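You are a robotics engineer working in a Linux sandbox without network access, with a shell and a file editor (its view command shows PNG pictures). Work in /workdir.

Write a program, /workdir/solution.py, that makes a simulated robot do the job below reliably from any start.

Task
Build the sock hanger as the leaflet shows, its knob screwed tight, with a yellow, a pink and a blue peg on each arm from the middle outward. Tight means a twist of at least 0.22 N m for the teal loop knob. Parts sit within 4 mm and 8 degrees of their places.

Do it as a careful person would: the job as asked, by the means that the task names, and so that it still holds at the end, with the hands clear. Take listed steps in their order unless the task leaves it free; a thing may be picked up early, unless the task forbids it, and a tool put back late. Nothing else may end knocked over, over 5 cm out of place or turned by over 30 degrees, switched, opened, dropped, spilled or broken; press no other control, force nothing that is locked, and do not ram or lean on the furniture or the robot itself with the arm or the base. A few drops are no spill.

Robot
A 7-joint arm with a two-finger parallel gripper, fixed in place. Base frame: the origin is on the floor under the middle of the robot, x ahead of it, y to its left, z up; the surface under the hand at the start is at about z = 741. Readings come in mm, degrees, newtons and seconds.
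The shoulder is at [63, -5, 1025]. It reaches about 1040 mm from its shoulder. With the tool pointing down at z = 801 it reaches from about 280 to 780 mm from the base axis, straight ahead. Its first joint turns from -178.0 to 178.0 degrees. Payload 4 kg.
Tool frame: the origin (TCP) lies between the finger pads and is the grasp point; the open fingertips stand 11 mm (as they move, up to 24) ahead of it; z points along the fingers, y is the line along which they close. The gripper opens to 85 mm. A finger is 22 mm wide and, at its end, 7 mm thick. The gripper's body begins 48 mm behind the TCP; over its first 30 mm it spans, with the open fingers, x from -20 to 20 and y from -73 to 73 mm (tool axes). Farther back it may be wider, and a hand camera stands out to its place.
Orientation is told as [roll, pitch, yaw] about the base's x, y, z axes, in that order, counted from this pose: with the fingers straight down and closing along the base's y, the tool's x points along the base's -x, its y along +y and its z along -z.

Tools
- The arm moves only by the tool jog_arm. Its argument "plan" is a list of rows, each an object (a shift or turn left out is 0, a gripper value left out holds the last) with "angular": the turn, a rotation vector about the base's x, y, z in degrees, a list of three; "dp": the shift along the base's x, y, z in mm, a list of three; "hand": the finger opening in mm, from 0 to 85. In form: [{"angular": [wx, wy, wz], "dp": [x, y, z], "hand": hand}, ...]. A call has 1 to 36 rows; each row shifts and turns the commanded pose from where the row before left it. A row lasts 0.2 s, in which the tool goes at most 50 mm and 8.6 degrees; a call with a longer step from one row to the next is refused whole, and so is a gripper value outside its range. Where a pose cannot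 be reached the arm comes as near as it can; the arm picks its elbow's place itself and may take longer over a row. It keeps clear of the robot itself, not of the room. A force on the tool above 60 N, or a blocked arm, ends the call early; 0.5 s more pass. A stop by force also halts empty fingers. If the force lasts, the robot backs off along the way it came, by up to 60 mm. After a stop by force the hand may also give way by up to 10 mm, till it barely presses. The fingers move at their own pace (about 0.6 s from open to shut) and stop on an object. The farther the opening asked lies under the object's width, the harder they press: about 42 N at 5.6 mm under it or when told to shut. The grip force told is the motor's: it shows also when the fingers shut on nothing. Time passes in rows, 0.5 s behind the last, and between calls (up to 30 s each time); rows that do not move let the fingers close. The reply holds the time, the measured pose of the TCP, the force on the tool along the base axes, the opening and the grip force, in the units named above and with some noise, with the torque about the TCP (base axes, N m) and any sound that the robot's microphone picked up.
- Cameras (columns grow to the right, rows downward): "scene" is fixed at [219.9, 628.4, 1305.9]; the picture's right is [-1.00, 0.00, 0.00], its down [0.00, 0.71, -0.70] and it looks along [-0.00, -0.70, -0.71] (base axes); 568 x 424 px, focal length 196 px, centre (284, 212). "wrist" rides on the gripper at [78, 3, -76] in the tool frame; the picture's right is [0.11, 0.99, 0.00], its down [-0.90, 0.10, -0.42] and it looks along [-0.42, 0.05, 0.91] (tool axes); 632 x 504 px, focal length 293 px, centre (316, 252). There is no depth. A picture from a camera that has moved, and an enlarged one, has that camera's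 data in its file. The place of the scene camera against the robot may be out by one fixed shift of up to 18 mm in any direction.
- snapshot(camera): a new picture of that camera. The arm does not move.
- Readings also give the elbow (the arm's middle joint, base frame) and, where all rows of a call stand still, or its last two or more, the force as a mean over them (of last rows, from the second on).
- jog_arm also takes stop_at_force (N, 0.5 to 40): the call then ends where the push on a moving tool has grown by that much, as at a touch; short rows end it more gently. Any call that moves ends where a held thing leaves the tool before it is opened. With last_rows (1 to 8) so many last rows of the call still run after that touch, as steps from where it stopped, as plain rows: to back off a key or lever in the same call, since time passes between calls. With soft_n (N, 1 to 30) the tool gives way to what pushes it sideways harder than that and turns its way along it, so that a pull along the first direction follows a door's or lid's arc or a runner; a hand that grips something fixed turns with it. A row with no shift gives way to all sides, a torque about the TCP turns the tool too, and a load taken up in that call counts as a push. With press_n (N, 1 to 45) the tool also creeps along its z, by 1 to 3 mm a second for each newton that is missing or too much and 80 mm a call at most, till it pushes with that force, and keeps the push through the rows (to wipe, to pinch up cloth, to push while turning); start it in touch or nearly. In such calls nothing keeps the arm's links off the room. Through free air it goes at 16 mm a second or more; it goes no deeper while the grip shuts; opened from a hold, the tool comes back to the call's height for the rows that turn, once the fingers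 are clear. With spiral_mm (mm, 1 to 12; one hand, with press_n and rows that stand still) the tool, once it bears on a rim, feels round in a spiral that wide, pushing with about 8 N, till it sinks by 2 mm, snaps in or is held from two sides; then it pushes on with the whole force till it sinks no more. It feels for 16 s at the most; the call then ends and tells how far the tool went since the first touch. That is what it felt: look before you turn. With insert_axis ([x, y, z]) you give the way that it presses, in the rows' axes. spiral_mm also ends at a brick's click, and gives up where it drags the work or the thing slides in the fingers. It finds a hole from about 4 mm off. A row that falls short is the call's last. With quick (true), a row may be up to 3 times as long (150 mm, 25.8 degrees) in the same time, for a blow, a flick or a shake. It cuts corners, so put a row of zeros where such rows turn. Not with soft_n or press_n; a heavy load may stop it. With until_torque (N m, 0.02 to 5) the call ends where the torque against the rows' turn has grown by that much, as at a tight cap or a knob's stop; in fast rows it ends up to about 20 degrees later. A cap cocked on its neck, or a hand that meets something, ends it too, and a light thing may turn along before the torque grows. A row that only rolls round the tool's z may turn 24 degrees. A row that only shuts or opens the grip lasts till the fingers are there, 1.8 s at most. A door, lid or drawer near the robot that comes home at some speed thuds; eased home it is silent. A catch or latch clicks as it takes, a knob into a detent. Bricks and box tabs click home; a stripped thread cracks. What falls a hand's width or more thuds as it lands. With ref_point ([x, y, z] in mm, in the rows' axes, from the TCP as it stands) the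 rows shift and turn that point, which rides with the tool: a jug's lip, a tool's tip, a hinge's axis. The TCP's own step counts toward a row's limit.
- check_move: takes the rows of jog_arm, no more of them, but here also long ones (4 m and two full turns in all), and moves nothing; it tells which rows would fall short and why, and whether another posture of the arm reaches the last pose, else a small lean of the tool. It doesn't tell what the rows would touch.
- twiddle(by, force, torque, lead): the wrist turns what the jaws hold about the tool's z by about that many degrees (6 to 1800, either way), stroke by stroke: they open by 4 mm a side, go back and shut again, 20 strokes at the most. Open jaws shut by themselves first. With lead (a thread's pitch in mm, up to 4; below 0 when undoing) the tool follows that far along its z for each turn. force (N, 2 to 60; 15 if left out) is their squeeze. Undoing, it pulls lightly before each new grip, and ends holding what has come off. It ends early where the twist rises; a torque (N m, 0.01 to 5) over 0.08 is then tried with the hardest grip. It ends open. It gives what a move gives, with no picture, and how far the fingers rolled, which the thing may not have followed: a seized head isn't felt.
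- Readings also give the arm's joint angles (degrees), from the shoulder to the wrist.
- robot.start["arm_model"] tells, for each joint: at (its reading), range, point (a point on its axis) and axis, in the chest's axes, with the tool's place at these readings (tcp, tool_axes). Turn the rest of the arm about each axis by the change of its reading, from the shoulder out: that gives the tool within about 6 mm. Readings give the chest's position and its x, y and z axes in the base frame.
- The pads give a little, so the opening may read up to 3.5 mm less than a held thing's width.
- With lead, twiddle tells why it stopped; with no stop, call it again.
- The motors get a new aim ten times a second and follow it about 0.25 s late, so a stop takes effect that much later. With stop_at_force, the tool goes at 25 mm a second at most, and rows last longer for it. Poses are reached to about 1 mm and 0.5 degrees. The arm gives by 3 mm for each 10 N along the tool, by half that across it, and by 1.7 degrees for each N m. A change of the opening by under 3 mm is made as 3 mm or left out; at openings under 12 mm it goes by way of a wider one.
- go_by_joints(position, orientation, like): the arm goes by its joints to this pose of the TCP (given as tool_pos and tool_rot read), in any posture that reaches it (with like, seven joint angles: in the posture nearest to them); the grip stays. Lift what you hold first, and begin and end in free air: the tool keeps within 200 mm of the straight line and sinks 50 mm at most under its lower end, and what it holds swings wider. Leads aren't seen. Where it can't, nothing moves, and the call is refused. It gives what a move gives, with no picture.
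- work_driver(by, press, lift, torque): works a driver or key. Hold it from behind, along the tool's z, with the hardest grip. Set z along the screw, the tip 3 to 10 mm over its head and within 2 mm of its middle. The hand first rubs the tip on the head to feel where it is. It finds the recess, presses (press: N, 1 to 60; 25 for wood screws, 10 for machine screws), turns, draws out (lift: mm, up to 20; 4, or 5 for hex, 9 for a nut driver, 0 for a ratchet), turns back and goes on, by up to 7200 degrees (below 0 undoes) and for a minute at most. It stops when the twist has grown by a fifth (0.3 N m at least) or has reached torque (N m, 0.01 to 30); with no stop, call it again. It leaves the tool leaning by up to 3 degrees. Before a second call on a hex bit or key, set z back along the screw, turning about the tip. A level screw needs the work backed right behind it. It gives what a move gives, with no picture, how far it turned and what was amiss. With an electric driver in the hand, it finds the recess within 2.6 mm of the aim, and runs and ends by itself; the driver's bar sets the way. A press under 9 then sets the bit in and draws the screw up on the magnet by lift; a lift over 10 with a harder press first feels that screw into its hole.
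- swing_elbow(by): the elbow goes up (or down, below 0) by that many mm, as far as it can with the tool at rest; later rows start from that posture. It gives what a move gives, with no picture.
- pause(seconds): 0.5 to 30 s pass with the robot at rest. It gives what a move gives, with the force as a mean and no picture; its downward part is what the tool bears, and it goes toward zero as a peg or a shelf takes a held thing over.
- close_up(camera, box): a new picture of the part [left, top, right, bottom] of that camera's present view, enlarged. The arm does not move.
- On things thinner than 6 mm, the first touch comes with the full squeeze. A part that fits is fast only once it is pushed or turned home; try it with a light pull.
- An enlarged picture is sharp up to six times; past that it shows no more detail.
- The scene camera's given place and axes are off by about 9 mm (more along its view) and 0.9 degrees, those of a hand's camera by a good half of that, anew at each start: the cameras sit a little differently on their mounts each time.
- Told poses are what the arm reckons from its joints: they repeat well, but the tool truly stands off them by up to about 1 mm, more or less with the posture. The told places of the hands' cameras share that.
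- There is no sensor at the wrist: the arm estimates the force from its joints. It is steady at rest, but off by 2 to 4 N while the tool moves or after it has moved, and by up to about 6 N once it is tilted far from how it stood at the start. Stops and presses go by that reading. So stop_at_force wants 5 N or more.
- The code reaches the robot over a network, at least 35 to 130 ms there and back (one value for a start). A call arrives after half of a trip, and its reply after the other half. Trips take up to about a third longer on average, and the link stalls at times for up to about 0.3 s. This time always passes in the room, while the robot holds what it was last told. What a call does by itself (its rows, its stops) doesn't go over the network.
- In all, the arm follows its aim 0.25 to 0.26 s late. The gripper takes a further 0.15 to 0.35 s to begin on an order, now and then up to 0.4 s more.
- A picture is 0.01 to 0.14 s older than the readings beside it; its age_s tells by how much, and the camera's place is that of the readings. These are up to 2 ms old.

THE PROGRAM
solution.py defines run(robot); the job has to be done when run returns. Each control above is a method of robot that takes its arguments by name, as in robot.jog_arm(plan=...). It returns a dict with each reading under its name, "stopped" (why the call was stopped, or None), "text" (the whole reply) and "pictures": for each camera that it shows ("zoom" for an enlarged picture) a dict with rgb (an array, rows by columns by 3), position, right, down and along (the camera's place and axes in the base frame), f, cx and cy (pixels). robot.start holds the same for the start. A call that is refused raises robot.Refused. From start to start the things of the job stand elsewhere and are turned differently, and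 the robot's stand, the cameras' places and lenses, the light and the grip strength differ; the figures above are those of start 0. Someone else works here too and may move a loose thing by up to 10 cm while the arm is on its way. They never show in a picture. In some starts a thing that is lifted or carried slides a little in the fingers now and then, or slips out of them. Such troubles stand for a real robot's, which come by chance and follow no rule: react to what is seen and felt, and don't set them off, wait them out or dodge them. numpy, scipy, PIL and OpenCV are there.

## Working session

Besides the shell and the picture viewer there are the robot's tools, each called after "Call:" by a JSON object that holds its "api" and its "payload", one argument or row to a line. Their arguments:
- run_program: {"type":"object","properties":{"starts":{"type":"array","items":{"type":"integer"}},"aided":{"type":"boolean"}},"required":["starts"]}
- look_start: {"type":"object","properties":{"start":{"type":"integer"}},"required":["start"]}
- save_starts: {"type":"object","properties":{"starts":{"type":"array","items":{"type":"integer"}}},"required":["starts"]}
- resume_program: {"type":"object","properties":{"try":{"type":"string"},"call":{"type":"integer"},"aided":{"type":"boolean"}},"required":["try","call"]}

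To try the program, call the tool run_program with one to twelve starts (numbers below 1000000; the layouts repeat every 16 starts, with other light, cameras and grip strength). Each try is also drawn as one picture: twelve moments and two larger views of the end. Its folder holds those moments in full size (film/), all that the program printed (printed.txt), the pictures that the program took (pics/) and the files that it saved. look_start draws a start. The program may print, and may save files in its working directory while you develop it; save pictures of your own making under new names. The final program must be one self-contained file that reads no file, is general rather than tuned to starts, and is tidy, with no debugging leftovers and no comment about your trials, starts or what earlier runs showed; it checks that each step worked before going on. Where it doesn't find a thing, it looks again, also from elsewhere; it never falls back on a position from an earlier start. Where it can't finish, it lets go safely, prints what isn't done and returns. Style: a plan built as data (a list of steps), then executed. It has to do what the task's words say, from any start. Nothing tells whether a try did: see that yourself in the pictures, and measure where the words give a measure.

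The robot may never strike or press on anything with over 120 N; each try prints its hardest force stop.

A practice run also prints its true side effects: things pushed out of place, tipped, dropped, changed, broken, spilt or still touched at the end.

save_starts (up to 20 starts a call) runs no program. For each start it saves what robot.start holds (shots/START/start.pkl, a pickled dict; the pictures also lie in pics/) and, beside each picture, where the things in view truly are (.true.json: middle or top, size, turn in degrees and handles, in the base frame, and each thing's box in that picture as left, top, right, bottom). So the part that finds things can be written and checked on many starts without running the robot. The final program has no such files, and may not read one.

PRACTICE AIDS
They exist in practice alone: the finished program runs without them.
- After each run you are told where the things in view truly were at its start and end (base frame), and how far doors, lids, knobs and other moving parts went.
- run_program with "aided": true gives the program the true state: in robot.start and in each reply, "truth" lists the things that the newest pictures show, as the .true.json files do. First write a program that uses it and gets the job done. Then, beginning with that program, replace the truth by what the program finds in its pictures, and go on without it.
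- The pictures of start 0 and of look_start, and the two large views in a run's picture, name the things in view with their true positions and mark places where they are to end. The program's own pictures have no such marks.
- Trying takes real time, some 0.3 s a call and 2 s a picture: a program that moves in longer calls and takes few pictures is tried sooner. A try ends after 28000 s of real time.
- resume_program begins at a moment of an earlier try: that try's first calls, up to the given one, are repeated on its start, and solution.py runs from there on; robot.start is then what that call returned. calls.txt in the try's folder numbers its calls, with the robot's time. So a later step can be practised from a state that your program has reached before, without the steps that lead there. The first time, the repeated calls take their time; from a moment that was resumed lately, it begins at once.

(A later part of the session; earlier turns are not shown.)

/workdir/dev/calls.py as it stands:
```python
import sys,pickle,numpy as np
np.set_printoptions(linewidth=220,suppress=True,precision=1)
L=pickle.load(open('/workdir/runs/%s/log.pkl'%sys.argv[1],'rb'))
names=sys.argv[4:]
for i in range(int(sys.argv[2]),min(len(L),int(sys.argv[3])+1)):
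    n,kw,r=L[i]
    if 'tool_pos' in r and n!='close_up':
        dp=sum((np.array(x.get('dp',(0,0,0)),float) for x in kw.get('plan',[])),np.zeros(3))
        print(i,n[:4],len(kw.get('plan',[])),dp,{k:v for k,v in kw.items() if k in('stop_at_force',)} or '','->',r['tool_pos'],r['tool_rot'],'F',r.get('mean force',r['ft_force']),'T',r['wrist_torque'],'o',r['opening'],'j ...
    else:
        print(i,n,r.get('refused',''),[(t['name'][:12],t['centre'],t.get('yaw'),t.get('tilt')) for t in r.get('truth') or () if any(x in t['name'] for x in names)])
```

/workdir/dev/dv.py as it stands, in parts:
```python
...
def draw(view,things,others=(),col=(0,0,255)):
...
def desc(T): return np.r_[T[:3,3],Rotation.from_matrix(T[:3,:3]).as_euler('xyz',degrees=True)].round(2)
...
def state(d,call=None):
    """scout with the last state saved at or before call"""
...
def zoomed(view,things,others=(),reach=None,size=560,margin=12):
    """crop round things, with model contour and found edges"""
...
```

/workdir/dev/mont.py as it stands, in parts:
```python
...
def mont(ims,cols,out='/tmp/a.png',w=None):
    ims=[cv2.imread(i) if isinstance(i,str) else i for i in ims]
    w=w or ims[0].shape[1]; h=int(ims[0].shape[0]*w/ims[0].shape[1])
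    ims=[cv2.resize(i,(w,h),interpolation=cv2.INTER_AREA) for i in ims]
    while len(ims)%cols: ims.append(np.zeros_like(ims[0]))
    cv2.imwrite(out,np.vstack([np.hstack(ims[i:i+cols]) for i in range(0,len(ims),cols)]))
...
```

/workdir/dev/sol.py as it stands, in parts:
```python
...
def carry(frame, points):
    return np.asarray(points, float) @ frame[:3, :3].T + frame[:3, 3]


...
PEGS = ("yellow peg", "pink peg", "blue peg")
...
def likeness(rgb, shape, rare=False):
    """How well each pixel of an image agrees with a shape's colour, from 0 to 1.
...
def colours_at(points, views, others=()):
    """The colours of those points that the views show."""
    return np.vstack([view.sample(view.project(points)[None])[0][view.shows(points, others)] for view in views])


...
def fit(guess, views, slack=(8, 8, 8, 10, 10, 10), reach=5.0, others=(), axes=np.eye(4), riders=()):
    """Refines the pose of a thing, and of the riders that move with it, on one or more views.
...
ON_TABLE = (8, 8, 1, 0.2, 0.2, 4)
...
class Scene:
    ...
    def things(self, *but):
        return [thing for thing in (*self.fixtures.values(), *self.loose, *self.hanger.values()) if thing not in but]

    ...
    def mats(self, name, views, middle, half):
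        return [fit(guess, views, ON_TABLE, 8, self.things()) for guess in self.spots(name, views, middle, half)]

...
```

```bash
cd /workdir; cat dev/pics.py; python3 dev/calls.py 030_start82 34 47; python3 dev/calls.py 030_start75 30 66; grep -n "" runs/030_start75/out.txt | sed -n 1,45p | cut -c1-200
```

```text
from dv import *
L=Log('/workdir/runs/'+sys.argv[1]); ims=[]
for a in sys.argv[4:]:
    i=min(L.pics,key=lambda k:abs(k-int(a))); im=cv2.imread(L.files[i]); cv2.putText(im,str(i),(5,25),0,.8,(0,255,255),2); ims.append(im)
mont(ims,int(sys.argv[2]),'/tmp/m.png',int(sys.argv[3]))
34 jog_ 4 [  0.4  -0.2 -17.7]  -> [456.0, -17.5, 1000.5] [-13.2, 7.2, 112.7] F [0.67, 0.86, -0.19] T [-0.14, 0.04, 0.0] o 85.1 j [  5   5   8 113   0  48 -64]  
35 close_up  []
36 jog_ 4 [-0.   0.  18.6]  -> [456.2, -17.4, 1019.8] [-13.2, 7.2, 112.7] F [-0.26, 2.03, -0.61] T [-0.38, 0.07, -0.24] o 85.1 j [  5   4   8 110   0  51 -64]  
37 jog_ 19 [-91.8 558.8  -6.6]  -> [364.2, 541.9, 1013.6] [2.8, 35.9, -157.8] F [-0.2, 1.13, -0.87] T [-0.08, 0.01, 0.0] o 85.1 j [ 62  33 -20  82  51  59 -81]  
38 jog_ 5 [  0.2  -0.5 -48.9]  -> [364.4, 541.0, 964.4] [2.8, 35.9, -157.8] F [-0.51, 2.38, -0.48] T [-0.1, -0.28, -0.17] o 85.1 j [ 64  35 -18  86  54  53 -88]  
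39 close_up  []
40 jog_ 5 [ 0.   0.  48.9]  -> [365.1, 541.1, 1013.0] [2.8, 36.0, -157.7] F [-0.69, 2.63, -1.65] T [-0.25, -0.37, -0.27] o 85.1 j [ 63  32 -20  82  51  58 -81]  
41 jog_ 10 [179.2 -64.4  14.2]  -> [544.4, 476.9, 1027.6] [-25.0, 3.0, -159.1] F [0.27, 0.96, 0.09] T [-0.08, -0.08, 0.09] o 85.1 j [ 21  53 -44  42  13  80 -26]  
42 jog_ 5 [ 0.  0. 80.]  -> [544.0, 477.1, 1107.7] [-25.0, 3.0, -159.1] F [-0.19, 0.79, -0.04] T [-0.13, -0.13, -0.09] o 85.1 j [ 27  54 -42  21  13  97 -26]  
43 go_b 0 [0. 0. 0.]  -> [544.1, 476.9, 1108.1] [-24.9, 3.0, -159.1] F [-0.5, 1.5, -0.3] T [-0.1, -0.24, -0.06] o 85.1 j [ 34  51  -1  22 -23  98 -18]  
44 jog_ 5 [  0.2  -0.2 -80.9]  -> [544.5, 476.7, 1025.7] [-24.8, 2.9, -159.6] F [0.55, 1.31, -1.41] T [-0.14, 0.08, 0.14] o 85.1 j [ 33  47  -2  43 -22  81 -12]  
45 jog_ 4 [ -0.2  -0.  -22.4]  -> [544.2, 476.6, 1003.7] [-24.9, 2.9, -159.0] F [0.86, 1.74, 0.52] T [-0.29, 0.14, 0.12] o 85.1 j [ 33  48  -2  47 -22  78 -10]  
46 close_up  []
47 jog_ 4 [ 0.   0.  23.5]  -> [544.0, 476.0, 1027.2] [-24.9, 2.9, -159.0] F [0.49, 0.82, -0.24] T [-0.11, 0.05, 0.03] o 85.1 j [ 33  48  -2  43 -22  81 -11]  
30 jog_ 4 [  0.2  -0.4 -36.1]  -> [462.9, -41.9, 989.4] [-23.0, -9.6, 123.2] F [-2.18, 1.6, -0.1] T [-0.21, -0.27, -0.06] o 85.1 j [-13  13  14 109 -33  59 -15]  
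31 close_up  []
32 jog_ 4 [-0.   0.  35.8]  -> [463.2, -42.1, 1025.4] [-23.0, -9.5, 123.2] F [-1.95, -0.06, -1.31] T [0.09, -0.18, 0.03] o 85.1 j [-12  10  14 105 -30  64 -19]  
33 jog_ 18 [ -3.  549.9  -4.4]  -> [460.2, 508.5, 1020.8] [-16.3, 25.5, -162.7] F [-1.81, 1.21, 0.41] T [-0.17, -0.33, -0.08] o 85.1 j [ 46  28  -9  82   8  40 -36]  
34 jog_ 4 [  0.   -0.7 -35.9]  -> [460.6, 507.4, 984.7] [-16.3, 25.5, -162.7] F [-1.6, 0.99, -0.49] T [-0.08, -0.36, -0.06] o 85.1 j [ 46  30  -8  86   8  34 -37]  
35 close_up  []
36 jog_ 4 [ 0.   0.  36.4]  -> [460.8, 507.4, 1022.1] [-16.1, 25.7, -162.6] F [-1.85, 0.64, -0.67] T [0.03, -0.43, 0.01] o 85.1 j [ 46  28  -9  82   8  40 -36]  
37 jog_ 10 [-119.1  111.8    2.1]  -> [341.3, 619.0, 1023.3] [25.2, 44.5, -148.4] F [-1.64, 2.07, 0.77] T [0.01, 0.05, 0.09] o 85.1 j [ 92  50  15  53  39  76 -71]  
38 jog_ 6 [   0.4    0.2 -103.3]  -> [342.1, 619.0, 919.9] [25.3, 45.0, -148.3] F [-0.98, 0.76, 0.46] T [0.12, 0.09, 0.21] o 85.1 j [ 93  56  17  61  40  66 -81]  
39 close_up  []
40 jog_ 6 [  0.    0.  104.3]  -> [342.3, 619.2, 1025.1] [25.0, 45.1, -148.4] F [-1.83, 1.05, -0.67] T [0.07, -0.23, 0.12] o 85.1 j [ 92  50  16  54  39  75 -71]  
41 jog_ 29 [   0.4 -956.4  104.7]  -> [341.6, -338.8, 1129.3] [9.9, -0.1, -139.9] F [-1.17, 0.94, -1.22] T [-0.14, -0.2, -0.09] o 85.1 j [ 79 -45  70  82  52 102  45]  
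42 jog_ 5 [ 0.  0. 80.]  -> [341.9, -338.1, 1209.8] [9.9, -0.1, -139.9] F [-0.67, 0.49, -0.66] T [0.05, -0.27, -0.13] o 85.1 j [ 81 -35  79  66  44 108  57]  
43 go_b 0 [0. 0. 0.]  -> [342.6, -337.8, 1209.2] [10.1, 0.2, -140.0] F [-1.3, 1.0, 0.1] T [0.03, -0.17, -0.1] o 85.1 j [-49  11   2  65  -1  94  91]  
44 jog_ 4 [  0.1   0.6 -79.4]  -> [342.8, -336.2, 1130.5] [9.8, -0.2, -139.9] F [-0.37, 0.65, -0.43] T [0.03, -0.04, -0.01] o 85.1 j [-48  10   2  81   0  80  90]  
45 close_up  []
46 jog_ 9 [115.9 150.1  -0.7]  -> [458.9, -186.3, 1130.0] [9.9, 0.1, -115.0] F [-1.37, -0.39, 0.25] T [0.16, -0.22, 0.08] o 85.1 j [-32  10  -9  81   2  79  89]  
47 close_up  []
48 jog_ 9 [ 41.  186.2  -0.2]  -> [500.2, -0.6, 1129.3] [10.0, -0.2, -90.1] F [-0.58, 0.79, 0.59] T [0.04, -0.15, -0.13] o 85.1 j [-16  11 -20  81   5  79  86]  
49 close_up  []
50 jog_ 9 [-41.5 186.5   0.5]  -> [458.1, 185.8, 1130.0] [10.2, -0.1, -64.8] F [-0.78, 0.68, 0.61] T [-0.02, -0.08, 0.0] o 85.1 j [ -2  12 -34  80   8  79  83]  
51 close_up  []
52 jog_ 9 [-115.4  151.2   -0.2]  -> [342.6, 337.1, 1130.4] [9.9, 0.2, -40.2] F [-1.14, -0.05, 0.26] T [0.18, -0.21, -0.03] o 85.1 j [ 16  14 -44  80  11  80  80]  
53 jog_ 5 [ 0.  0. 80.]  -> [342.6, 337.1, 1210.6] [9.9, 0.2, -40.2] F [-0.9, 1.08, -0.57] T [-0.16, -0.22, -0.07] o 85.1 j [ 20  15 -44  63  13  95  80]  
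54 go_b 0 [0. 0. 0.]  -> [342.4, 337.0, 1209.8] [9.9, 0.0, -40.1] F [-0.3, -0.1, -1.6] T [0.07, -0.1, -0.23] o 85.1 j [48 11 -3 64  1 94 90]  
55 jog_ 4 [  0.3  -0.  -80. ]  -> [343.2, 336.6, 1129.9] [9.9, 0.0, -40.1] F [-1.04, 0.8, -0.47] T [-0.02, -0.16, -0.17] o 85.1 j [47 10 -4 81  1 79 90]  
56 close_up  []
57 jog_ 9 [-169.4   88.3   -0.1]  -> [173.6, 425.1, 1129.8] [10.1, 0.1, -14.9] F [-0.61, 0.35, -0.81] T [0.06, -0.09, -0.13] o 85.1 j [ 61  11 -17  81   4  79  87]  
58 close_up  []
59 jog_ 16 [ 273.1  213.3 -108.8]  -> [447.3, 638.8, 1020.3] [16.2, 25.5, -86.5] F [-1.59, 0.55, -0.29] T [-0.03, -0.22, -0.22] o 85.1 j [60 42  4 57 -4 51 34]  
60 jog_ 4 [ -0.6  -0.4 -31.8]  -> [446.5, 638.6, 988.7] [16.1, 25.7, -86.5] F [-1.36, 0.29, -0.15] T [0.0, -0.27, -0.02] o 85.1 j [60 43  4 61 -5 46 34]  
61 close_up  []
62 jog_ 4 [ 0.   0.  32.3]  -> [447.1, 638.3, 1021.7] [16.1, 25.7, -86.5] F [-1.54, -0.05, 0.76] T [-0.07, -0.29, 0.06] o 85.1 j [60 42  4 57 -4 51 34]  
63 jog_ 11 [ 66.5 -39.4   3.1]  -> [513.1, 599.5, 1024.1] [-21.9, 29.4, -126.3] F [-1.2, -0.55, -0.23] T [-0.04, -0.25, -0.2] o 85.1 j [ 40  48  -6  48 -26  62  25]  
64 jog_ 5 [  0.5  -0.6 -53.7]  -> [513.2, 598.8, 970.3] [-21.9, 29.4, -126.3] F [-2.09, 0.55, 0.55] T [-0.13, -0.42, -0.23] o 85.1 j [ 39  50  -7  55 -27  54  29]  
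65 close_up  []
66 jog_ 3 [0. 0. 0.]  -> [513.2, 598.8, 970.3] [-21.9, 29.4, -126.3] F [-2.11, 0.66, 0.6] T [-0.16, -0.43, -0.22] o 85.1 j [ 39  50  -7  55 -27  54  29]  
1:[24] calibrate 8 [-1.  -6.8  5.6 -0.3  0.   0.2] [462.2 345.1 905.3   0.    0.    2.4] 103.52 0.37
2:[31] rack [534.3  12.8 749.6   0.   -0.1 -18.4] 0.19 12
3:[31] tint pink peg 2.00
4:[31] tint blue peg 0.70
5:[31] tint yellow peg 0.00
6:[39]   righted 34.68
7:[39]   righted 21.36
8:[39]   righted -29.23
9:[39]   righted -5.10
10:[39]   righted -20.25
11:[39] stock arm [481.2 503.1 777.2   0.6   0.   22. ] 0.99
12:[39] stock arm [500.9 679.6 773.6   0.2  13.5 104.8] 0.96
13:[39] stock arm [454.8 566.  777.5  -0.3   0.1  18.9] 0.92
14:[39] stock arm [453.9 621.7 777.7  -0.1   0.1  18.7] 0.82
15:[39] stock cover [ 660.3  693.9  757.5   -0.5    1.8 -175.5] 0.99
16:[39] stock knob [653.8 552.5 765.7  83.1  88.1  97.8] 0.99
17:[39] Looking again, as the tray is not in sight.
18:[43]   by joints [-48.7, 11.1, 2.3, 64.9, -0.7, 94.0, 90.8] [-50.    11.15   0.    64.66  -0.    94.19  90.  ] None
19:[54]   by joints [47.8, 11.3, -2.8, 64.5, 0.6, 94.3, 89.5] [50.   11.15  0.   64.66  0.   94.19 90.  ] None
20:[65] Looking again, as the tray is not in sight.
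21:[65] Trying again to find the kit, as the kit was not found.
22:[75] Looking again, as the arms are not in sight.
23:[87] Looking again, as the arms are not in sight.
24:[87] Trying again to find the kit, as the kit was not found.
25:[103] scale 103.52 table 739.83 fix [-1.  -6.8  5.6 -0.3  0.   0.2]
26:[103] SAVED arm
27:[103] take arm [454.8 566.  777.5  -0.3   0.1  18.9] grip [ 11.4   0.   26.8 180.   12.  180. ] 25.98 0.07 10
28:[107]   hanger [ 0.1  0.5  0.  -0.   0.   0.5] 0.98
29:[109]   seen [-0.5 -0.1 -0.2  0.1  0.1 -0. ] 1.00
30:[109]   righted 69.01
31:[114]   shut 25.90 [ 0.1  0.2  0.1 -0.2  0.4 -0. ] [-0.47  1.38 -0.02]
32:[118]   hanger [ 0.3 -0.  -0.  -0.  -0.  -0. ] 0.94
33:[120]   held [ 0.7  0.5 -0.7  0.1 -0.2 -0.1] 0.96 25.90 
34:[120]   host [-0.4 -0.  -0.  -0.   0.   0. ] 0.97
35:[122]   held [ 0.1  0.  -0.   0.  -0.   0. ] 0.97 25.90 
36:[122]   host [-0.  -0.1 -0.  -0.   0.  -0. ] 0.99
37:[125]   entered 3.50 [ 0.64  0.15 -2.92] [-1.    0.93  1.17]
38:[126]   entered 6 [ 0.74  0.25 -5.12] [-1.36  0.25  0.82]
39:[128]   held [ 0.2  0.  -0.1 -0.   0.   0. ] 0.98 25.90 
40:[128]   down 1 [ 0.8  0.4  0.1 -0.   0.1 -0.1] [ 0.45  0.72 -0.33]
41:[131]   sighting arm 1 [ 1.  -0.2  0.1  0.   2.2  0. ] 0.84
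42:[131] SAVED arm
43:[131] take arm [481.2 503.1 777.2   0.6   0.   22. ] grip [ 11.4   0.   26.8 180.   12.  180. ] 25.98 0.07 10
44:[135]   hanger [ 0.2  0.6 -0.   0.  -0.  -0.3] 0.96
45:[137]   seen [-0.3 -0.2 -0.1 -0.8  0.  -0. ] 0.99
```

```bash
cd /workdir; cat src/20_vision.py; cat src/15_kinds.py
```

```text
# ---------------------------------------------------------------- pictures and model fitting

# Hue in degrees, its tolerance, and the saturations between which a colour starts to count.
COLOURS = {"teal": (155, 43, 0.13, 0.28), "blue": (223, 15, 0.12, 0.30), "pink": (343, 16, 0.10, 0.24)}


def hsv_planes(rgb):
    return cv2.split(cv2.cvtColor(np.asarray(rgb, np.float32), cv2.COLOR_RGB2HSV))


def likeness(rgb, shape, rare=False):
    """How well each pixel of an image agrees with a shape's colour, from 0 to 1.

    Wood can be nearly yellow, so where that colour should be rare it has to stand out.
    """
    colour, (hue, saturation, value) = shape.colour, hsv_planes(rgb)
    if colour == "any":
        return np.ones_like(hue)
    if colour == "white":
        return np.clip((0.36 - saturation) / 0.16, 0, 1) * np.clip((value - 70) / 70, 0, 1)
    if colour == "dark":
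        return np.clip((32 - saturation * (value + 40)) / 12, 0, 1) * np.clip((170 - value) / 40, 0, 1)
    if colour == "yellow":
        depth = saturation * hue * (np.abs(hue - 49) < 17)
        return np.clip((depth - max(20, np.percentile(depth, 92) if rare else 0)) / 6, 0, 1)
    centre, width, dull, vivid = COLOURS[colour]
    return (np.clip(1 + (width - np.abs(wrap(hue - centre - shape.tint))) / 11, 0, 1)
            * np.clip((saturation - dull) / (vivid - dull), 0, 1) * np.clip((value - 10) / 15, 0, 1))


def learn_tint(shape, colours):
    """Shifts the hue expected of a shape half way to that of the colours seen on it."""
    if shape.colour in COLOURS and len(colours):
        shape.tint = np.median(wrap(hsv_planes(colours[None])[0] - COLOURS[shape.colour][0])) / 2


class View:
    """A picture with its pinhole camera; fix corrects the camera's told pose."""

    def __init__(self, picture, fix=np.eye(4), balance=(1, 1, 1)):
        left, _, right = np.linalg.svd(np.stack([picture[key] for key in ("right", "down", "along")], 1))
        self.told = pose(left @ right, picture["position"])
        self.raw = np.asarray(picture["rgb"], np.float32)
        self.size = np.array(self.raw.shape[1::-1])
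        self.focus = picture["f"]
        self.centre = np.array([picture["cx"], picture["cy"]]) - 0.5
        self.tool = None
        self.blockers = []
        self.correct(fix, balance)

    def correct(self, fix, balance):
        self.frame, self.rgb, self.blurs = self.told @ fix, self.raw * np.float32(balance), {}

    @property
    def eye(self):
        return self.frame[:3, 3]

    def project(self, points, frame=None):
        local = carry(inverse(self.frame if frame is None else frame), points)
        return self.focus * local[..., :2] / np.maximum(local[..., 2:], 1) + self.centre

    def inside(self, pixels, border=3):
        return np.all((pixels > border) & (pixels < self.size - 1 - border), axis=-1)

    def rays(self, pixels):
        flat = (np.asarray(pixels, float) - self.centre) / self.focus
        return np.concatenate([flat, np.ones_like(flat[..., :1])], -1) @ self.frame[:3, :3].T

    def on_level(self, pixels, z):
        rays = self.rays(pixels)
        return self.eye + rays * (z - self.eye[2]) / np.minimum(rays[..., 2:], -1e-3)

    def sample(self, pixels, blur=1):
        if blur not in self.blurs:
            self.blurs[blur] = cv2.GaussianBlur(self.rgb, (0, 0), blur)
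        return cv2.remap(self.blurs[blur], np.asarray(pixels, np.float32), None, cv2.INTER_LINEAR,
                         borderMode=cv2.BORDER_REPLICATE)

    def shows(self, points, others=(), margin=1.0):
        """Which points lie in the picture with nothing known in front of them."""
        seen = self.inside(self.project(points))
        for thing in itertools.chain(self.blockers, others):
            seen &= ~thing.hides(self.eye, points, margin)
        return seen


def colours_at(points, views, others=()):
    """The colours of those points that the views show."""
    return np.vstack([view.sample(view.project(points)[None])[0][view.shows(points, others)] for view in views])


def along_loop(corners, spacing):
    """Evenly spaced points of a closed polygon, and its direction at each."""
    sides = np.roll(corners, -1, 0) - corners
    lengths = np.linalg.norm(sides, axis=1) + 1e-9
    ends = np.cumsum(lengths)
    count = max(8, int(ends[-1] / spacing))
    walked = (np.arange(count) + 0.5) * ends[-1] / count
    side = np.searchsorted(ends, walked)
    return corners[side] + sides[side] * (1 - (ends[side] - walked) / lengths[side])[:, None], unit(sides[side])


def contour(shape, eye, spacing):
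    """The shape's edges as seen from an eye in its own frame.

    Gives points, for each the direction across its sight line that leads off the coloured
    face, and whether it belongs to the outline.
    """
    ahead = swing(UP, shape.middle - eye + 1e-6)[:3, :3]
    points, tangents, owners = [], [], []
    for number, solid in enumerate(shape.solids):
        local = (solid.points - eye) @ ahead
        order = cv2.convexHull(np.float32(1000 * local[:, :2] / np.maximum(local[:, 2:], 1)), returnPoints=False)
        loop, direction = along_loop(solid.points[order[:, 0]], spacing)
        points.append(loop)
        tangents.append(direction)
        owners.append(np.full(len(loop), number))
    for rim in shape.rims:
        if unit(eye - rim.corners.mean(0))[2] * rim.facing > 0.15:
            loop, direction = along_loop(rim.corners, spacing * (0.6 if rim.hole else 1))
            keep = rim.hole | (np.sum(np.cross(direction, UP) * unit(eye - loop), 1) > 0.15)
            points.append(loop[keep])
            tangents.append(direction[keep] * rim.facing * (1 if rim.hole else -1))
            owners.append(np.full(keep.sum(), -1))
    points, tangents, owners = np.vstack(points), np.vstack(tangents), np.concatenate(owners)
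    outline, keep = owners >= 0, np.ones(len(points), bool)
    for number, solid in enumerate(shape.solids):
        foreign = outline & (owners != number)
        keep[foreign] &= ~solid.crossed(eye, points[foreign], 0.05, beyond=1.03 if shape.distinct else 9)
        keep[~outline] &= ~solid.crossed(eye, points[~outline], -0.1)
    for solid in shape.extras:
        keep &= ~solid.crossed(eye, points, 0)
    return points[keep], unit(np.cross(tangents, points - eye))[keep], outline[keep]


@dataclass
class Edges:
    """Model points, and for each the plane through the eye in which the picture shows it."""
    points: np.ndarray
    planes: np.ndarray
    weights: np.ndarray

    def misses(self, in_camera):
        return np.sum(carry(in_camera, self.points) * self.planes, 1)


def find_edges(thing, view, reach, others=()):
    """Searches the picture, up to reach mm across the thing's contour, for its edges."""
    eye = carry(inverse(thing.frame), view.eye)
    per_mm = view.focus / np.linalg.norm(eye - thing.shape.middle)
    points, across, outline = contour(thing.shape, eye, max(0.7, 4 / per_mm, reach / 3))
    keep = view.shows(carry(thing.frame, points), others)
    if keep.sum() < 8:
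        return Edges(np.zeros((0, 3)), np.zeros((0, 3)), np.zeros(0))
    points, across, outline = points[keep], across[keep], outline[keep]
    pixels = view.project(carry(thing.frame, points))
    planes = across @ thing.frame[:3, :3].T @ view.frame[:3, :3]
    normals = unit(planes[:, :2])
    tangents = normals[:, ::-1] * (-1, 1)

    span = max(2.5, reach * per_mm)
    step = max(0.75, span / 24)
    offsets = step * np.arange(-int(span / step) - 4, int(span / step) + 5)
    line = pixels[:, None] + offsets[:, None] * normals[:, None]
    profile = np.mean([view.sample(line + side * 1.5 * tangents[:, None], 0.8 if step < 1.6 else 1.6)
                       for side in (-1, 0, 1)], axis=0)
    like = likeness(profile, thing.shape)
    slope = np.linalg.norm(profile[:, 2:] - profile[:, :-2], axis=2)[:, 2:-2]
    within, without = like[:, :-8], like[:, 8:]
    if thing.shape.colour == "white":
        light = profile.mean(2)
        darker = np.clip((light[:, :-8] - light[:, 8:]) / 10, 0.1, 1)
        within = np.maximum(within, 0.4) * np.where(outline[:, None], 1, darker)
    if thing.shape.colour == "teal":
        # A glossy face seen at a slant mirrors the table, yet stays greener than it.
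        green = (profile[..., 1] - profile[..., 0]) / (profile[..., 1] + profile[..., 0] + 20)
        within = np.maximum(within, np.clip(5 * (green[:, :-8] - np.maximum(green[:, 8:], -0.13)), 0, 0.4))
    contrast = slope[:, 1:-1] / (slope[:, 1:-1] + 3 + 0.06 * profile[:, 4:-4].max(2))
    peak = (slope[:, 1:-1] >= slope[:, :-2]) & (slope[:, 1:-1] > slope[:, 2:])
    strength = peak * contrast * (0.1 + 0.9 * within) * np.where(outline[:, None], 1 - 0.6 * without, 1)
    best = np.argmax(strength * np.exp(-0.5 * (offsets[4:-4] / span) ** 2), 1)
    each = np.arange(len(points))
    before, top, after = (slope[each, best + k] for k in range(3))
    found = offsets[4:-4][best] + step * np.clip((before - after) / (2 * (before - 2 * top + after) - 1e-6), -1, 1)

    flat = (pixels + found[:, None] * normals - view.centre) / view.focus
    planes = unit(np.c_[normals, -np.sum(normals * flat, 1)])
    return Edges(points, planes, np.clip((strength[each, best] - 0.08) / 0.17, 0, 1))


def nudge(motion):
    return shift(*motion[:3]) @ turn(*motion[3:6])


def joint_edges(things, view, reach, others):
    """The edges of several things, in the frame of the first."""
    found = [find_edges(thing, view, reach, [other for other in (*others, *things) if other is not thing])
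             for thing in things]
    points = [carry(inverse(things[0].frame) @ thing.frame, edges.points) for thing, edges in zip(things, found)]
    return Edges(np.vstack(points), np.vstack([edges.planes for edges in found]),
                 np.concatenate([edges.weights for edges in found]))


def fit(guess, views, slack=(8, 8, 8, 10, 10, 10), reach=5.0, others=(), axes=np.eye(4), riders=()):
    """Refines the pose of a thing, and of the riders that move with it, on one or more views.

    Slack is the expected error of the guess along and about the given axes. The result's
    quality is the share of its visible contour that lies on edges of the pictures.
    """
    pivot = pose(axes[:3, :3], guess.middle)
    start = inverse(pivot) @ guess.frame
    stiffness = 1 / np.r_[slack, np.full(3 * len(views) - 3, 0.3)] ** 2
    state = np.zeros(len(stiffness))
    pixel = max(np.linalg.norm(view.eye - guess.middle) / view.focus for view in views)
    finest = max(2.0 if riders else 0.5, 2.5 * pixel)

    def frame_in(number):
        sway = state[3 + 3 * number:6 + 3 * number] if number else np.zeros(3)
        return shift(*sway) @ pivot @ nudge(state) @ start

    def things_in(number):
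        return [thing.at(frame_in(number) @ inverse(guess.frame) @ thing.frame) for thing in (guess, *riders)]

    for span in np.r_[reach, np.geomspace(max(reach, finest), finest, 3 if riders else 5)]:
        edges = [joint_edges(things_in(k), view, span, others) for k, view in enumerate(views)]
        for tolerance in span * np.array([0.6, 0.4, 0.25, 0.18]):
            normal, pull = np.diag(stiffness), stiffness * state
            for k, (view, seen) in enumerate(zip(views, edges)):
                frame = frame_in(k)
                misses = seen.misses(inverse(view.frame) @ frame)
                planes = seen.planes @ view.frame[:3, :3].T
                slopes = np.zeros((len(misses), len(state)))
                slopes[:, :3] = planes @ pivot[:3, :3]
                levers = carry(inverse(pivot) @ frame, seen.points) - state[:3]
                slopes[:, 3:6] = np.radians(np.cross(levers, slopes[:, :3]))
                if k:
                    slopes[:, 3 + 3 * k:6 + 3 * k] = planes
                weights = seen.weights / (1 + (misses / tolerance) ** 2) ** 2 / (2 * tolerance) ** 2
                normal += slopes.T @ (slopes * weights[:, None])
                pull += slopes.T @ (misses * weights)
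            state -= np.linalg.solve(normal, pull)
    hits = np.concatenate([seen.weights * (np.abs(seen.misses(inverse(view.frame) @ frame_in(k))) < 0.5 * finest)
                           for k, (view, seen) in enumerate(zip(views, edges))])
    return guess.at(frame_in(0), hits.sum() / max(len(hits), 30))


def fill(thing, views, others=()):
    """The share of the thing's visible inside that has its colour."""
    colours = colours_at(carry(thing.frame, thing.shape.core), views, others)
    return likeness(colours[None], thing.shape).mean() if len(colours) > 3 else 0.0
# ---------------------------------------------------------------- the kit

PEGS = ("yellow peg", "pink peg", "blue peg")
BOTH_WAYS = (0, -12, 12, -24, 24, -35, 35, -45, 45)
FEW_WAYS = (0, -24, 24, -45, 45)
STEEP = (35, 45, 53)
ALL_ROUND = tuple(range(0, 360, 15))
CHANCY = 12.0


@dataclass(eq=False)
class Grip:
    """The tool's frame in a part's frame; a part that is met askew turns into a square grip as the fingers close."""
    frame: np.ndarray
    width: float
    cost: float
    square: "Grip" = None

    @property
    def closed(self):
        return self.square or self


def grips(floor, width, tilts, cost=0.0):
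    """Grips from above that close along the y of the frame floor, reach down to its origin and lean about that y."""
    found = []
    for tilt, flip in itertools.product(tilts, (0, 180)):
        corner = 11 * np.sin(np.radians(tilt))
        frame = floor @ shift(corner, 0, abs(corner)) @ turn(y=-tilt) @ turn(z=flip) @ DOWN @ shift(z=-fingertip(width))
        found.append(Grip(frame, width, cost + (tilt / 45) ** 2))
    return found


def askew(squares, pivot, breadth, skews, yielding=True):
    """The grips turned both ways about the z of the frame pivot, on a part whose faces at the pads are that broad."""
    return [Grip(pivot @ turn(z=way) @ inverse(pivot) @ grip.frame,
                 grip.width * np.cos(np.radians(skew)) + breadth * np.sin(np.radians(skew)),
                 grip.cost + skew / 10 + CHANCY * (skew > 25), grip if yielding else None)
            for grip in squares for skew in skews for way in (-skew, skew)]


def end_on(grip):
    """Whether, with the tool at this frame of a peg, the camera looks along the shank."""
    return angle(carry(grip, ROUGH_CAMERA), UP) < 25


@dataclass
class Lie:
    """How a part is turned as it is let go and once it has settled; an arm may bridge the tray's walls."""
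    released: np.ndarray
    settled: np.ndarray
    cost: float = 0.0
    bridging: bool = False


@dataclass
class Kind:
    """A sort of thing.

    Each rest is a way it may be found lying, with the height of its middle over the table;
    twins are poses that look much the same, and spins the turns about its z that change nothing.
    Grips are firm enough for mounting it, holds only for laying it down anew in one of its lies.
    Pushes are ways for the shut fingers to bear on its top, and rolls ways for it to turn between them.
    """
    shape: Shape
    rests: list
    yaw_step: int
    twins: list = field(default_factory=list)
    spins: tuple = (0,)
    grips: list = field(default_factory=list)
    holds: list = field(default_factory=list)
    lies: list = field(default_factory=list)
    pushes: list = field(default_factory=list)
    rolls: tuple = (turn(),)


def pushes_on(height):
    return [push for spin in (0, 90) for push in grips(turn(z=spin) @ shift(z=height), 0, BOTH_WAYS)]


def stand_kind(scale):
    return Kind(stand_shape(scale), [], 90, grips=[
        grip for spin in (45, 135) for grip in grips(turn(z=spin) @ shift(z=-16), 2 * scale * HUB_RADIUS, (0, -12, 12))])


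def arm_kind(scale):
    width, height = scale * BAR_WIDTH, scale * BAR_HEIGHT
    firm, holds = grips(shift(14, 0, 1.5), width, (0, -12, 12, -24, 24)), []
    faces = [(shift(z=-3), width, 0)] + [(shift(z=height / 2) @ turn(x=side) @ shift(z=-6), height, 1) for side in (-90, 90)]
    undersides = [(shift(z=height - spare) @ turn(x=180), width, cost) for spare, cost in ((1.5, 0), (4.5, 2))]
    for floor, across, cost in faces:
        for x in (32, 45, 60, 80, 105) if across == width else (32, 45, 60):
            firm += grips(shift(x) @ floor, across, BOTH_WAYS, cost + x / 60)
    edges = [(floor @ shift(z=9), across, 2) for floor, across, _ in faces[1:]]
    for x, (floor, across, cost) in itertools.product((35, 65, 105), faces + undersides + edges):
        squares = grips(shift(x) @ floor, across, (0, -20, 20, -40, 40), cost + x / 60)
        cants = (10, 16, 21) if across == width else (15, 25, 35) if cost > 1 else (45, 55)
        holds += squares + askew(squares, shift(z=height / 2) @ turn(y=90), width + height - across, cants, across < width)
    for grip in firm:
        camera_faces_away_from_hub = grip.frame[0, 0] > 0
        grip.cost += 3 * camera_faces_away_from_hub
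    from_below = [shift(z=z) @ turn(x=180) for z in (-3, -10)]
    from_aside = [shift(z=z) @ turn(x=side) @ shift(z=-9) for z in (-10, -17) for side in (-90, 90)]
    for floor in from_below + from_aside:
        holds += grips(floor @ turn(z=90), scale * TENON_LENGTH, (*BOTH_WAYS, -53, 53), 1)
    for floor in from_below:
        holds += grips(floor, scale * TENON_WIDTH, (*BOTH_WAYS, -53, 53), 3)
    slope = turn(y=np.degrees(np.arctan(TENON_DEPTH / BAR_END)))
    lies = ([Lie(turn(x=roll), turn(), abs(roll) / 15, True) for roll in (0, -25, 25, -40, 40, -55, 55)]
            + [Lie(lie, lie, cost) for lie, cost in ((slope, 0.5), (turn(x=-90), 5), (turn(x=90), 5), (turn(x=180), 12))])
    bar = shift(scale * BAR_MIDDLE, 0, height / 2)
    return Kind(arm_shape(scale), [(turn(), 30), (turn(y=12), 10), (turn(x=90), 18), (turn(x=-90), 18), (turn(x=180), 22)],
                5, [bar @ turn(*axis) @ inverse(bar) for axis in 180 * np.eye(3)], (0,), firm, holds, lies, pushes_on(height),
                tuple(bar @ turn(x=roll) @ inverse(bar) for roll in range(-24, 25, 8)))


def cover_kind(scale):
    firm = [grip for spin in ALL_ROUND for z, cost in ((-2, 0), (1.5, 1.5))
            for grip in grips(turn(z=spin) @ shift(z=z), 2 * scale * COVER_RADIUS, (0, 12, 24, 30, 40, *STEEP), cost)]
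    return Kind(cover_shape(scale), [(turn(), 21), (turn(), 8)], 180, [], ALL_ROUND, firm, [], [Lie(turn(), turn())])


def knob_kind(scale):
    width, length = 2 * scale * KNOB_RADIUS, scale * (LOOP_HEIGHT + LOOP_RADIUS + LOOP_WIRE)
    lying, firm, holds = turn(y=90), [], []
    for spin in ALL_ROUND:
        firm += grips(turn(z=spin) @ shift(z=4), width, (0, 12, 24))
        for z, cost in ((2, 0), (6, 0.5)):
            firm += grips(turn(z=spin) @ shift(-5, 0, z), width, STEEP, cost)
        holds += grips(turn(z=spin) @ shift(-5, 0, 10), width, (*STEEP, 62), 2)
        for past, z, cost in ((10, 10, 0), (4, 10, 1.5), (4, 16, 2)):
            holds += grips(turn(z=spin) @ shift(past, 0, z) @ inverse(lying), width, BOTH_WAYS, cost)
        floor = turn(z=spin) @ shift(10, 0, 10) @ inverse(lying)
        holds += askew(grips(floor, width, FEW_WAYS, CHANCY), floor, scale * KNOB_HEIGHT + 12, (20,))
        for past, aside in ((9, 0), (4, 0), (4, -6), (4, 6)):
            holds += grips(turn(z=spin) @ shift(past, aside, length / 2) @ inverse(lying) @ turn(z=90), length, (0,), 2 + abs(aside) / 6)
    return Kind(knob_shape(scale), [(turn(), 28)] + [(lying @ turn(z=a), 22) for a in (0, 60, 120)], 15,
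                [turn(z=a) for a in (36, 72, 108, 144)], ALL_ROUND, firm, holds, [Lie(turn(), turn()), Lie(lying, lying, 2)],
                rolls=tuple(turn(z=spin) for spin in range(0, 180, 15)))


def peg_kind(scale, colour):
    thickness, width, length = scale * HEAD_THICKNESS, scale * HEAD_WIDTH, scale * (HEAD_HEIGHT + SHANK_LENGTH)
    lying = turn(y=90)
    firm = grips(turn(z=90) @ shift(z=2.5), thickness, BOTH_WAYS) + grips(shift(z=2.5), width, BOTH_WAYS, 1)
    for spin in (0, 180):
        firm += grips(turn(z=spin + 90) @ shift(-8, 0, 0), thickness, STEEP, 2)
        firm += grips(turn(z=spin) @ shift(-12, 0, -7.5), width, (35, 45), 2)
        for side, across, down in ((0, width, 4), (90, thickness, 6)):
            firm += grips(turn(z=spin + side) @ shift(down, 0, HEAD_HEIGHT / 2) @ inverse(lying), across, (*BOTH_WAYS, -53, 53), 4)
    for grip in firm:
        grip.cost += end_on(grip.frame) * (7 if grip.width == width else 1.5)
    holds = grips(shift(z=-scale * WAIST_DEPTH - 6) @ turn(y=180), scale * JAW_WIDTH, (*BOTH_WAYS, -53, 53), 5)
    for floor in (turn(z=spin) @ shift(4) @ inverse(lying) for spin in (0, 180)):
        waist, ends = shift(z=-scale * WAIST_DEPTH) @ floor, shift(z=scale * HEAD_HEIGHT - length / 2) @ floor @ turn(z=90)
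        holds += grips(waist, scale * JAW_WIDTH, BOTH_WAYS, 5) + grips(ends, length, (*BOTH_WAYS, -6, 6), 6)
        holds += askew(grips(waist, scale * JAW_WIDTH, FEW_WAYS, 7), waist, 36, (15, 30, 45))
        holds += askew(grips(ends, length, FEW_WAYS, CHANCY), ends, 38, (12,))
    lies = [Lie(lie, lie, 3) for way in (-1, 1) for lie in (turn(y=90 * way), turn(x=82 * way))]
    return Kind(peg_shape(scale, colour), [(lying, 10), (turn(), 36), (turn(y=180), 36)], 10, [turn(z=90)], (0, 180),
                firm, holds, lies, pushes_on(scale * HEAD_HEIGHT))


def kinds_of(scale):
    return {"tray": Kind(tray_shape(scale), [(turn(), MAT_HEIGHT)], 4, [turn(z=180)]),
            "rack": Kind(rack_shape(scale), [(turn(), MAT_HEIGHT)], 4),
            "stand": stand_kind(scale), "arm": arm_kind(scale), "cover": cover_kind(scale), "knob": knob_kind(scale),
            **{name: peg_kind(scale, name.split()[0]) for name in PEGS}}
```

```bash
cd /workdir; cat > dev/t72.py <<'E'
from dv import *
ims=[]
for d,cs in (('030_start82',(39,46)),('030_start75',(35,39,61,65))):
    S=state(d,110 if '75' in d else 46); sc=S.scene
    print(d,desc(sc.fixtures['tray'].frame))
    for c in cs: ims.append(draw(S.v(c),[sc.fixtures['tray']]+[p for p in sc.loose if p.kind not in PEGS]))
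mont(ims,3,'/tmp/m.png',600)
E
python3 dev/t72.py; cat src/50_pilot.py; grep -n "def tray_shape" -A22 src/10_shapes.py
```

```text
030_start82 [597.44 635.92 750.81   0.01  -0.01  -4.35]
030_start75 [569.72 625.23 749.89   0.03   0.02  11.34]
# ---------------------------------------------------------------- getting about

CRUISE, HEADROOM = 255.0, 80.0


class Pilot:
    """Takes the hand, and what it holds, through the scene without touching anything."""

    def __init__(self, arm, scene):
        self.arm, self.scene, self.reach = arm, scene, arm.reach

    def moving(self, frame):
        return [hand_at(frame, self.arm.opening)] + self.arm.load(frame)

    def room(self, frame):
        return min(self.scene.clearance(thing) for thing in (*self.moving(frame), self.reach.forearm(frame)))

    def path(self, *corners, spin=None):
        legs = (self.reach.line(start, end, spin) for start, end in zip(corners, corners[1:]))
        return [corners[0]] + [self.reach.drawn_in(frame) for frame in itertools.chain(*legs)]

    def risk(self, frames):
        """Zero for a way that is easy on the joints and keeps well clear, infinite for one that may touch."""
        ends = [(frame[:3, 3], self.room(frame)) for frame in (frames[0], frames[-1])]
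        squeeze = 0
        for frame in itertools.chain(*(self.reach.line(a, b, step=14) for a, b in zip(frames, frames[1:]))):
            room = self.room(frame)
            needed, wished = (min(most, *(there - 2 + slope * np.linalg.norm(frame[:3, 3] - end) for end, there in ends))
                              for most, slope in ((4, 0.01), (22, 0.2)))
            if room < needed:
                return np.inf
            squeeze = max(squeeze, wished - room)
        return squeeze / 8 + 2 * any(self.reach.strain(frame) == np.inf for frame in frames[3:])

    def safest(self, paths):
        path = cheapest([(rank / 14, frames) for rank, frames in enumerate(paths)], self.risk)
        if not path:
            self.reach.missed.append(paths[0][0])
            raise Trouble("there is no clear way for the hand")
        return path

    def climb(self, start):
        """The way from a frame up to where all that moves is higher than the hanger."""
        rise = self.scene.table + CRUISE - min(thing.bottom for thing in self.moving(start))
        if rise < 5:
            return [start]
        heading = bearing(-start[:3, 2])
        steps = [np.zeros(3), -50 * start[:3, 2]]
        steps += [carry(turn(z=heading + side), (length, 0, 5)) for length in (45, 90, 145, 18)
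                  for side in sorted(range(-135, 181, 45), key=abs)]
        return self.safest([self.path(start, shift(*step) @ start, self.reach.eased(shift(*step[:2], max(rise, step[2])) @ start))
                            for step in steps])

    def near(self, goal):
        distance, degrees = gap(self.arm.frame, goal)
        return distance < 15 and degrees < 4

    def go(self, frames, strict=True):
        if len(frames) > 1:
            stopped = self.arm.follow(frames[1:])
            if stopped or (strict and not self.near(frames[-1])):
                self.reach.missed.append(frames[-1])
                if self.arm.wound_up:
                    self.arm.do("swing_elbow", by=200)
                raise Trouble(f"the arm does not get where it is sent ({stopped or 'it falls short'})")

    def rise(self):
        self.go(self.climb(self.arm.frame))

    def hover(self, goal):
        """Goes to a safe height over the goal; by the joints, high up, if the straight way winds the arm up."""
        self.rise()
        start, end = self.arm.frame, self.climb(goal)[-1]
        spin, paths = self.arm.spin_to(end), []
        for extra in (0, 40, 80, 130, 180):
            up, over = (self.reach.drawn_in(shift(z=extra) @ frame) for frame in (start, end))
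            paths.append(self.path(start, up)[:-1] + self.path(up, over, spin=spin) + self.path(over, end)[1:])
        self.go(self.safest(paths), strict=False)
        if self.arm.wound_up or not self.near(end):
            self.go(self.path(self.arm.frame, shift(z=HEADROOM) @ self.arm.frame), strict=False)
            self.arm.by_joints(self.reach.drawn_in(shift(z=HEADROOM) @ end))
            self.go(self.path(self.arm.frame, end))

    def travel(self, goal):
        descent = self.climb(goal)[::-1]
        distance, degrees = gap(self.arm.frame, descent[0])
        if distance > 5 or degrees > 2:
            self.hover(goal)
        self.go(descent)

    def viewpoints(self, middle, distance, spins):
        """Tool frames whose camera has the point in the clear part of its picture."""
        sights = [unit(np.array([-0.17, aside, 1])) for aside in ((0, -0.5, 0.5) if self.arm.held else (0,))]
        for lean, side, spin, sight in itertools.product(range(-30, 61, 15), range(-40, 41, 20), spins, sights):
            frame = turn(z=bearing(self.reach.outward(middle))) @ turn(side, -lean) @ turn(z=spin) @ DOWN
            yield shift(*middle - carry(frame, distance * sight + self.arm.mount[:3, 3])) @ frame, carry(frame, sight)

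    def look_at(self, points, distance, earlier=(), spins=range(60, 301, 30), but=()):
        """Takes a picture of the points, from another side than the earlier views."""
        middle, options = points.mean(0), []
        for frame, sight in self.viewpoints(middle, distance, spins):
            cost = 2 * self.reach.strain(frame) + (angle(sight, -UP) / 35) ** 2
            if cost < np.inf:
                cost += gap(self.arm.frame, frame)[0] / 500 + abs(self.arm.spin_to(frame)) / 250
                cost += sum(4 * np.exp(-(angle(sight, middle - view.eye) / 24) ** 2) for view in earlier)
                options.append((cost, frame))

        def hidden(frame):
            if self.room(frame) < 20:
                return np.inf
            return 6 * np.mean(~self.arm.vantage(frame).shows(points, self.scene.things(*but)))

        frame = cheapest(options, hidden)
        if frame is None:
            raise Trouble("the camera cannot get a view")
        self.travel(frame)
        return self.arm.look(points)


def cheapest(options, *surcharges):
    """The option, of (cost, option) pairs, that costs about least with its slow-to-reckon surcharges."""
    to_beat, choice = np.inf, None
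    for cost, option in sorted(options, key=lambda pair: pair[0]):
        for surcharge in surcharges:
            if cost < to_beat:
                cost += surcharge(option)
        if cost < to_beat:
            to_beat, choice = cost - 0.12, option
    return choice
220:def tray_shape(scale):
221-    return mat_shape(scale, (WALL_NEAR, WALL_FAR), WALL_WIDTH, WALL_HEIGHT)
222-
223-
224-def post_shape(scale):
225-    """The cover's holder, in the tray's frame."""
226-    def post(radius, height):
227-        return hull_of(scale, *(circle(radius, z, 8) + (POST_X, POST_Y, 0) for z in (0, height)))
228-
229-    return Shape("any", [post(POST_RADIUS, POST_HEIGHT), post(PIN_RADIUS, PIN_HEIGHT)])
230-
231-
232-def rack_shape(scale):
233-    return mat_shape(scale, (-RAIL_PITCH, 0, RAIL_PITCH), RAIL_WIDTH, RAIL_HEIGHT)
234-
235-
236-def leaflet_shape():
237-    """A board that leans back toward +x."""
238-    board = box((0, 2), (-LEAFLET_WIDTH / 2, LEAFLET_WIDTH / 2), (0, LEAFLET_HEIGHT))
239-    return Shape("white", [Solid(carry(turn(y=LEAFLET_LEAN), board.points))])
240-
241-
242-@dataclass(eq=False)
```

View /tmp/m.png

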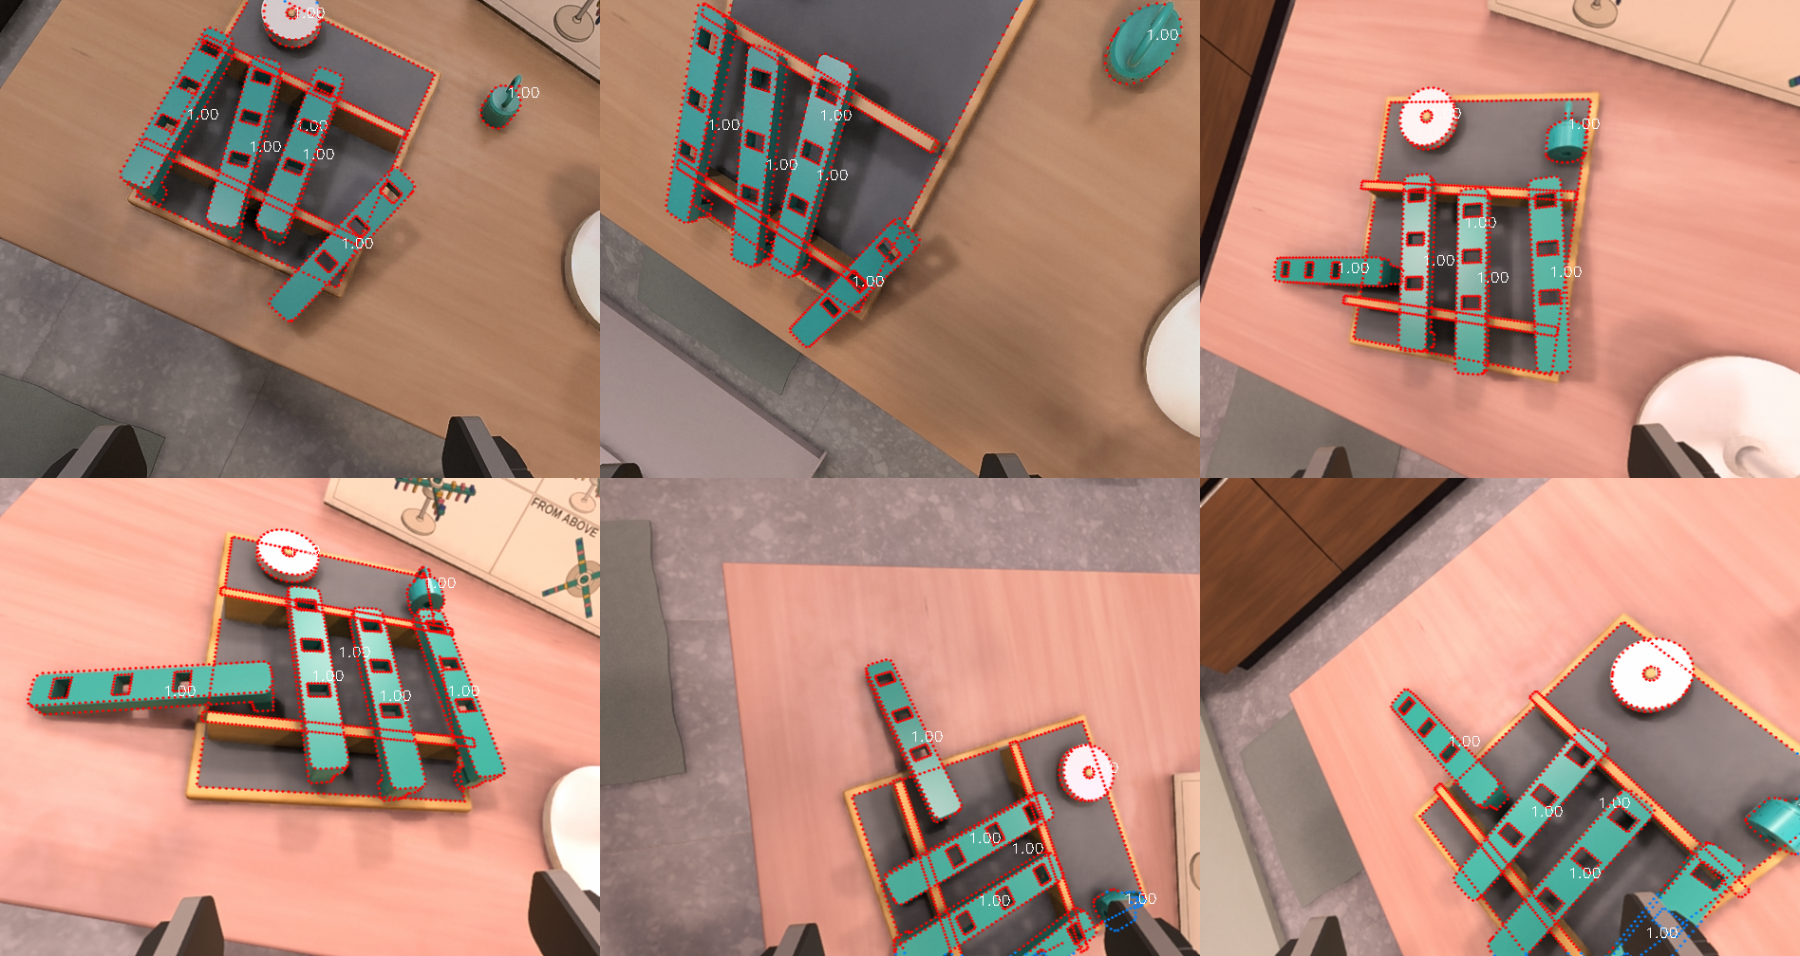

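```bash
cd /workdir; cat > dev/t73.py <<'E'
from dv import *
S=state('030_start75',110); sc=S.scene; tray=sc.fixtures.pop('tray'); sc.fixtures.pop('post')
vs=[S.v(35),S.v(39)]
for m in sc.mats('tray',vs,tray.middle,260)[:10]: print(desc(m.frame),round(m.quality,2))
t=fit(tray,vs,ON_TABLE,8,sc.things()); print('true',desc(t.frame),t.quality)
ims=[]
for v in vs:
    ims.append(zoomed(v,[t],sc.things(),2,700))
    l=likeness(v.rgb,tray.shape); ims.append(cv2.resize(cv2.cvtColor(np.uint8(255*l),cv2.COLOR_GRAY2BGR),(700,700)))
print(S.arm.balance, colours_at(carry(tray.frame,np.array([[90,0,0.],[80,20,0],[0,0,0]])),vs))
mont(ims,2,'/tmp/m.png',700)
E
python3 dev/t73.py; grep -n "def mat_shape" -A12 src/10_shapes.py; grep -h "\] rack" runs/0{29,30}_*/out.txt | awk '{print $(NF-1),$NF}' | tr '\n' ';'
```

```text
[570.23 625.05 749.87   0.01  -0.08  11.31] 0.47
[ 613.58  633.71  750.39    0.07   -0.08 -168.44] 0.14
[588.77 641.43 749.95   0.     0.01 -76.42] 0.04
[ 570.16  625.05  749.8    -0.02    0.09 -168.7 ] 0.25
[545.34 622.18 749.14   0.05  -0.01 -78.7 ] 0.16
[ 609.6   653.19  750.45    0.01   -0.04 -168.22] 0.07
[570.23 625.05 749.87   0.01  -0.08  11.31] 0.47
[588.62 629.34 749.82   0.    -0.   101.32] 0.08
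[581.34 569.5  749.86  -0.    -0.07  11.34] 0.27
[593.64 604.25 749.95  -0.01  -0.05 101.33] 0.12
true [570.23 625.04 749.86   0.02  -0.07  11.32] 0.47005668
[1.   1.   1.01] [[143.04 126.56 123.78]
 [125.26 110.69 108.  ]
 [154.46 206.45 191.44]
 [158.31 140.34 137.21]
 [133.52 136.9  129.46]
 [ 91.26  82.57  82.13]]
209:def mat_shape(scale, bars, width, height):
210-    """A dark mat on its board, with wooden bars across it."""
211-    def block(length, breadth, x, low, high):
212-        return hull_of(scale, rectangle(length, breadth, low, x), rectangle(length, breadth, high, x))
213-
214-    return Shape("dark", [block(MAT_LENGTH, MAT_WIDTH, 0, -0.1, 0)],
215-                 [Rim(scale * rectangle(width, MAT_WIDTH, height, x)) for x in bars],
216-                 [block(width - 0.4, MAT_WIDTH - 0.4, x, 0, height - 0.2) for x in bars]
217-                 + [block(MAT_LENGTH + 2 * MAT_BORDER, MAT_WIDTH + 2 * MAT_BORDER, 0, -MAT_HEIGHT, -0.3)])
218-
219-
220-def tray_shape(scale):
221-    return mat_shape(scale, (WALL_NEAR, WALL_FAR), WALL_WIDTH, WALL_HEIGHT)
0.49 12;0.58 12;0.46 11;0.46 12;0.48 12;0.52 12;0.53 12;0.43 12;0.50 12;0.47 12;0.45 12;0.50 12;0.52 12;0.51 12;0.19 12;0.43 12;0.46 12;0.54 10;0.49 11;0.58 12;0.50 12;0.45 12;0.45 12;0.52 12;0.47 12;0.46 12;
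```

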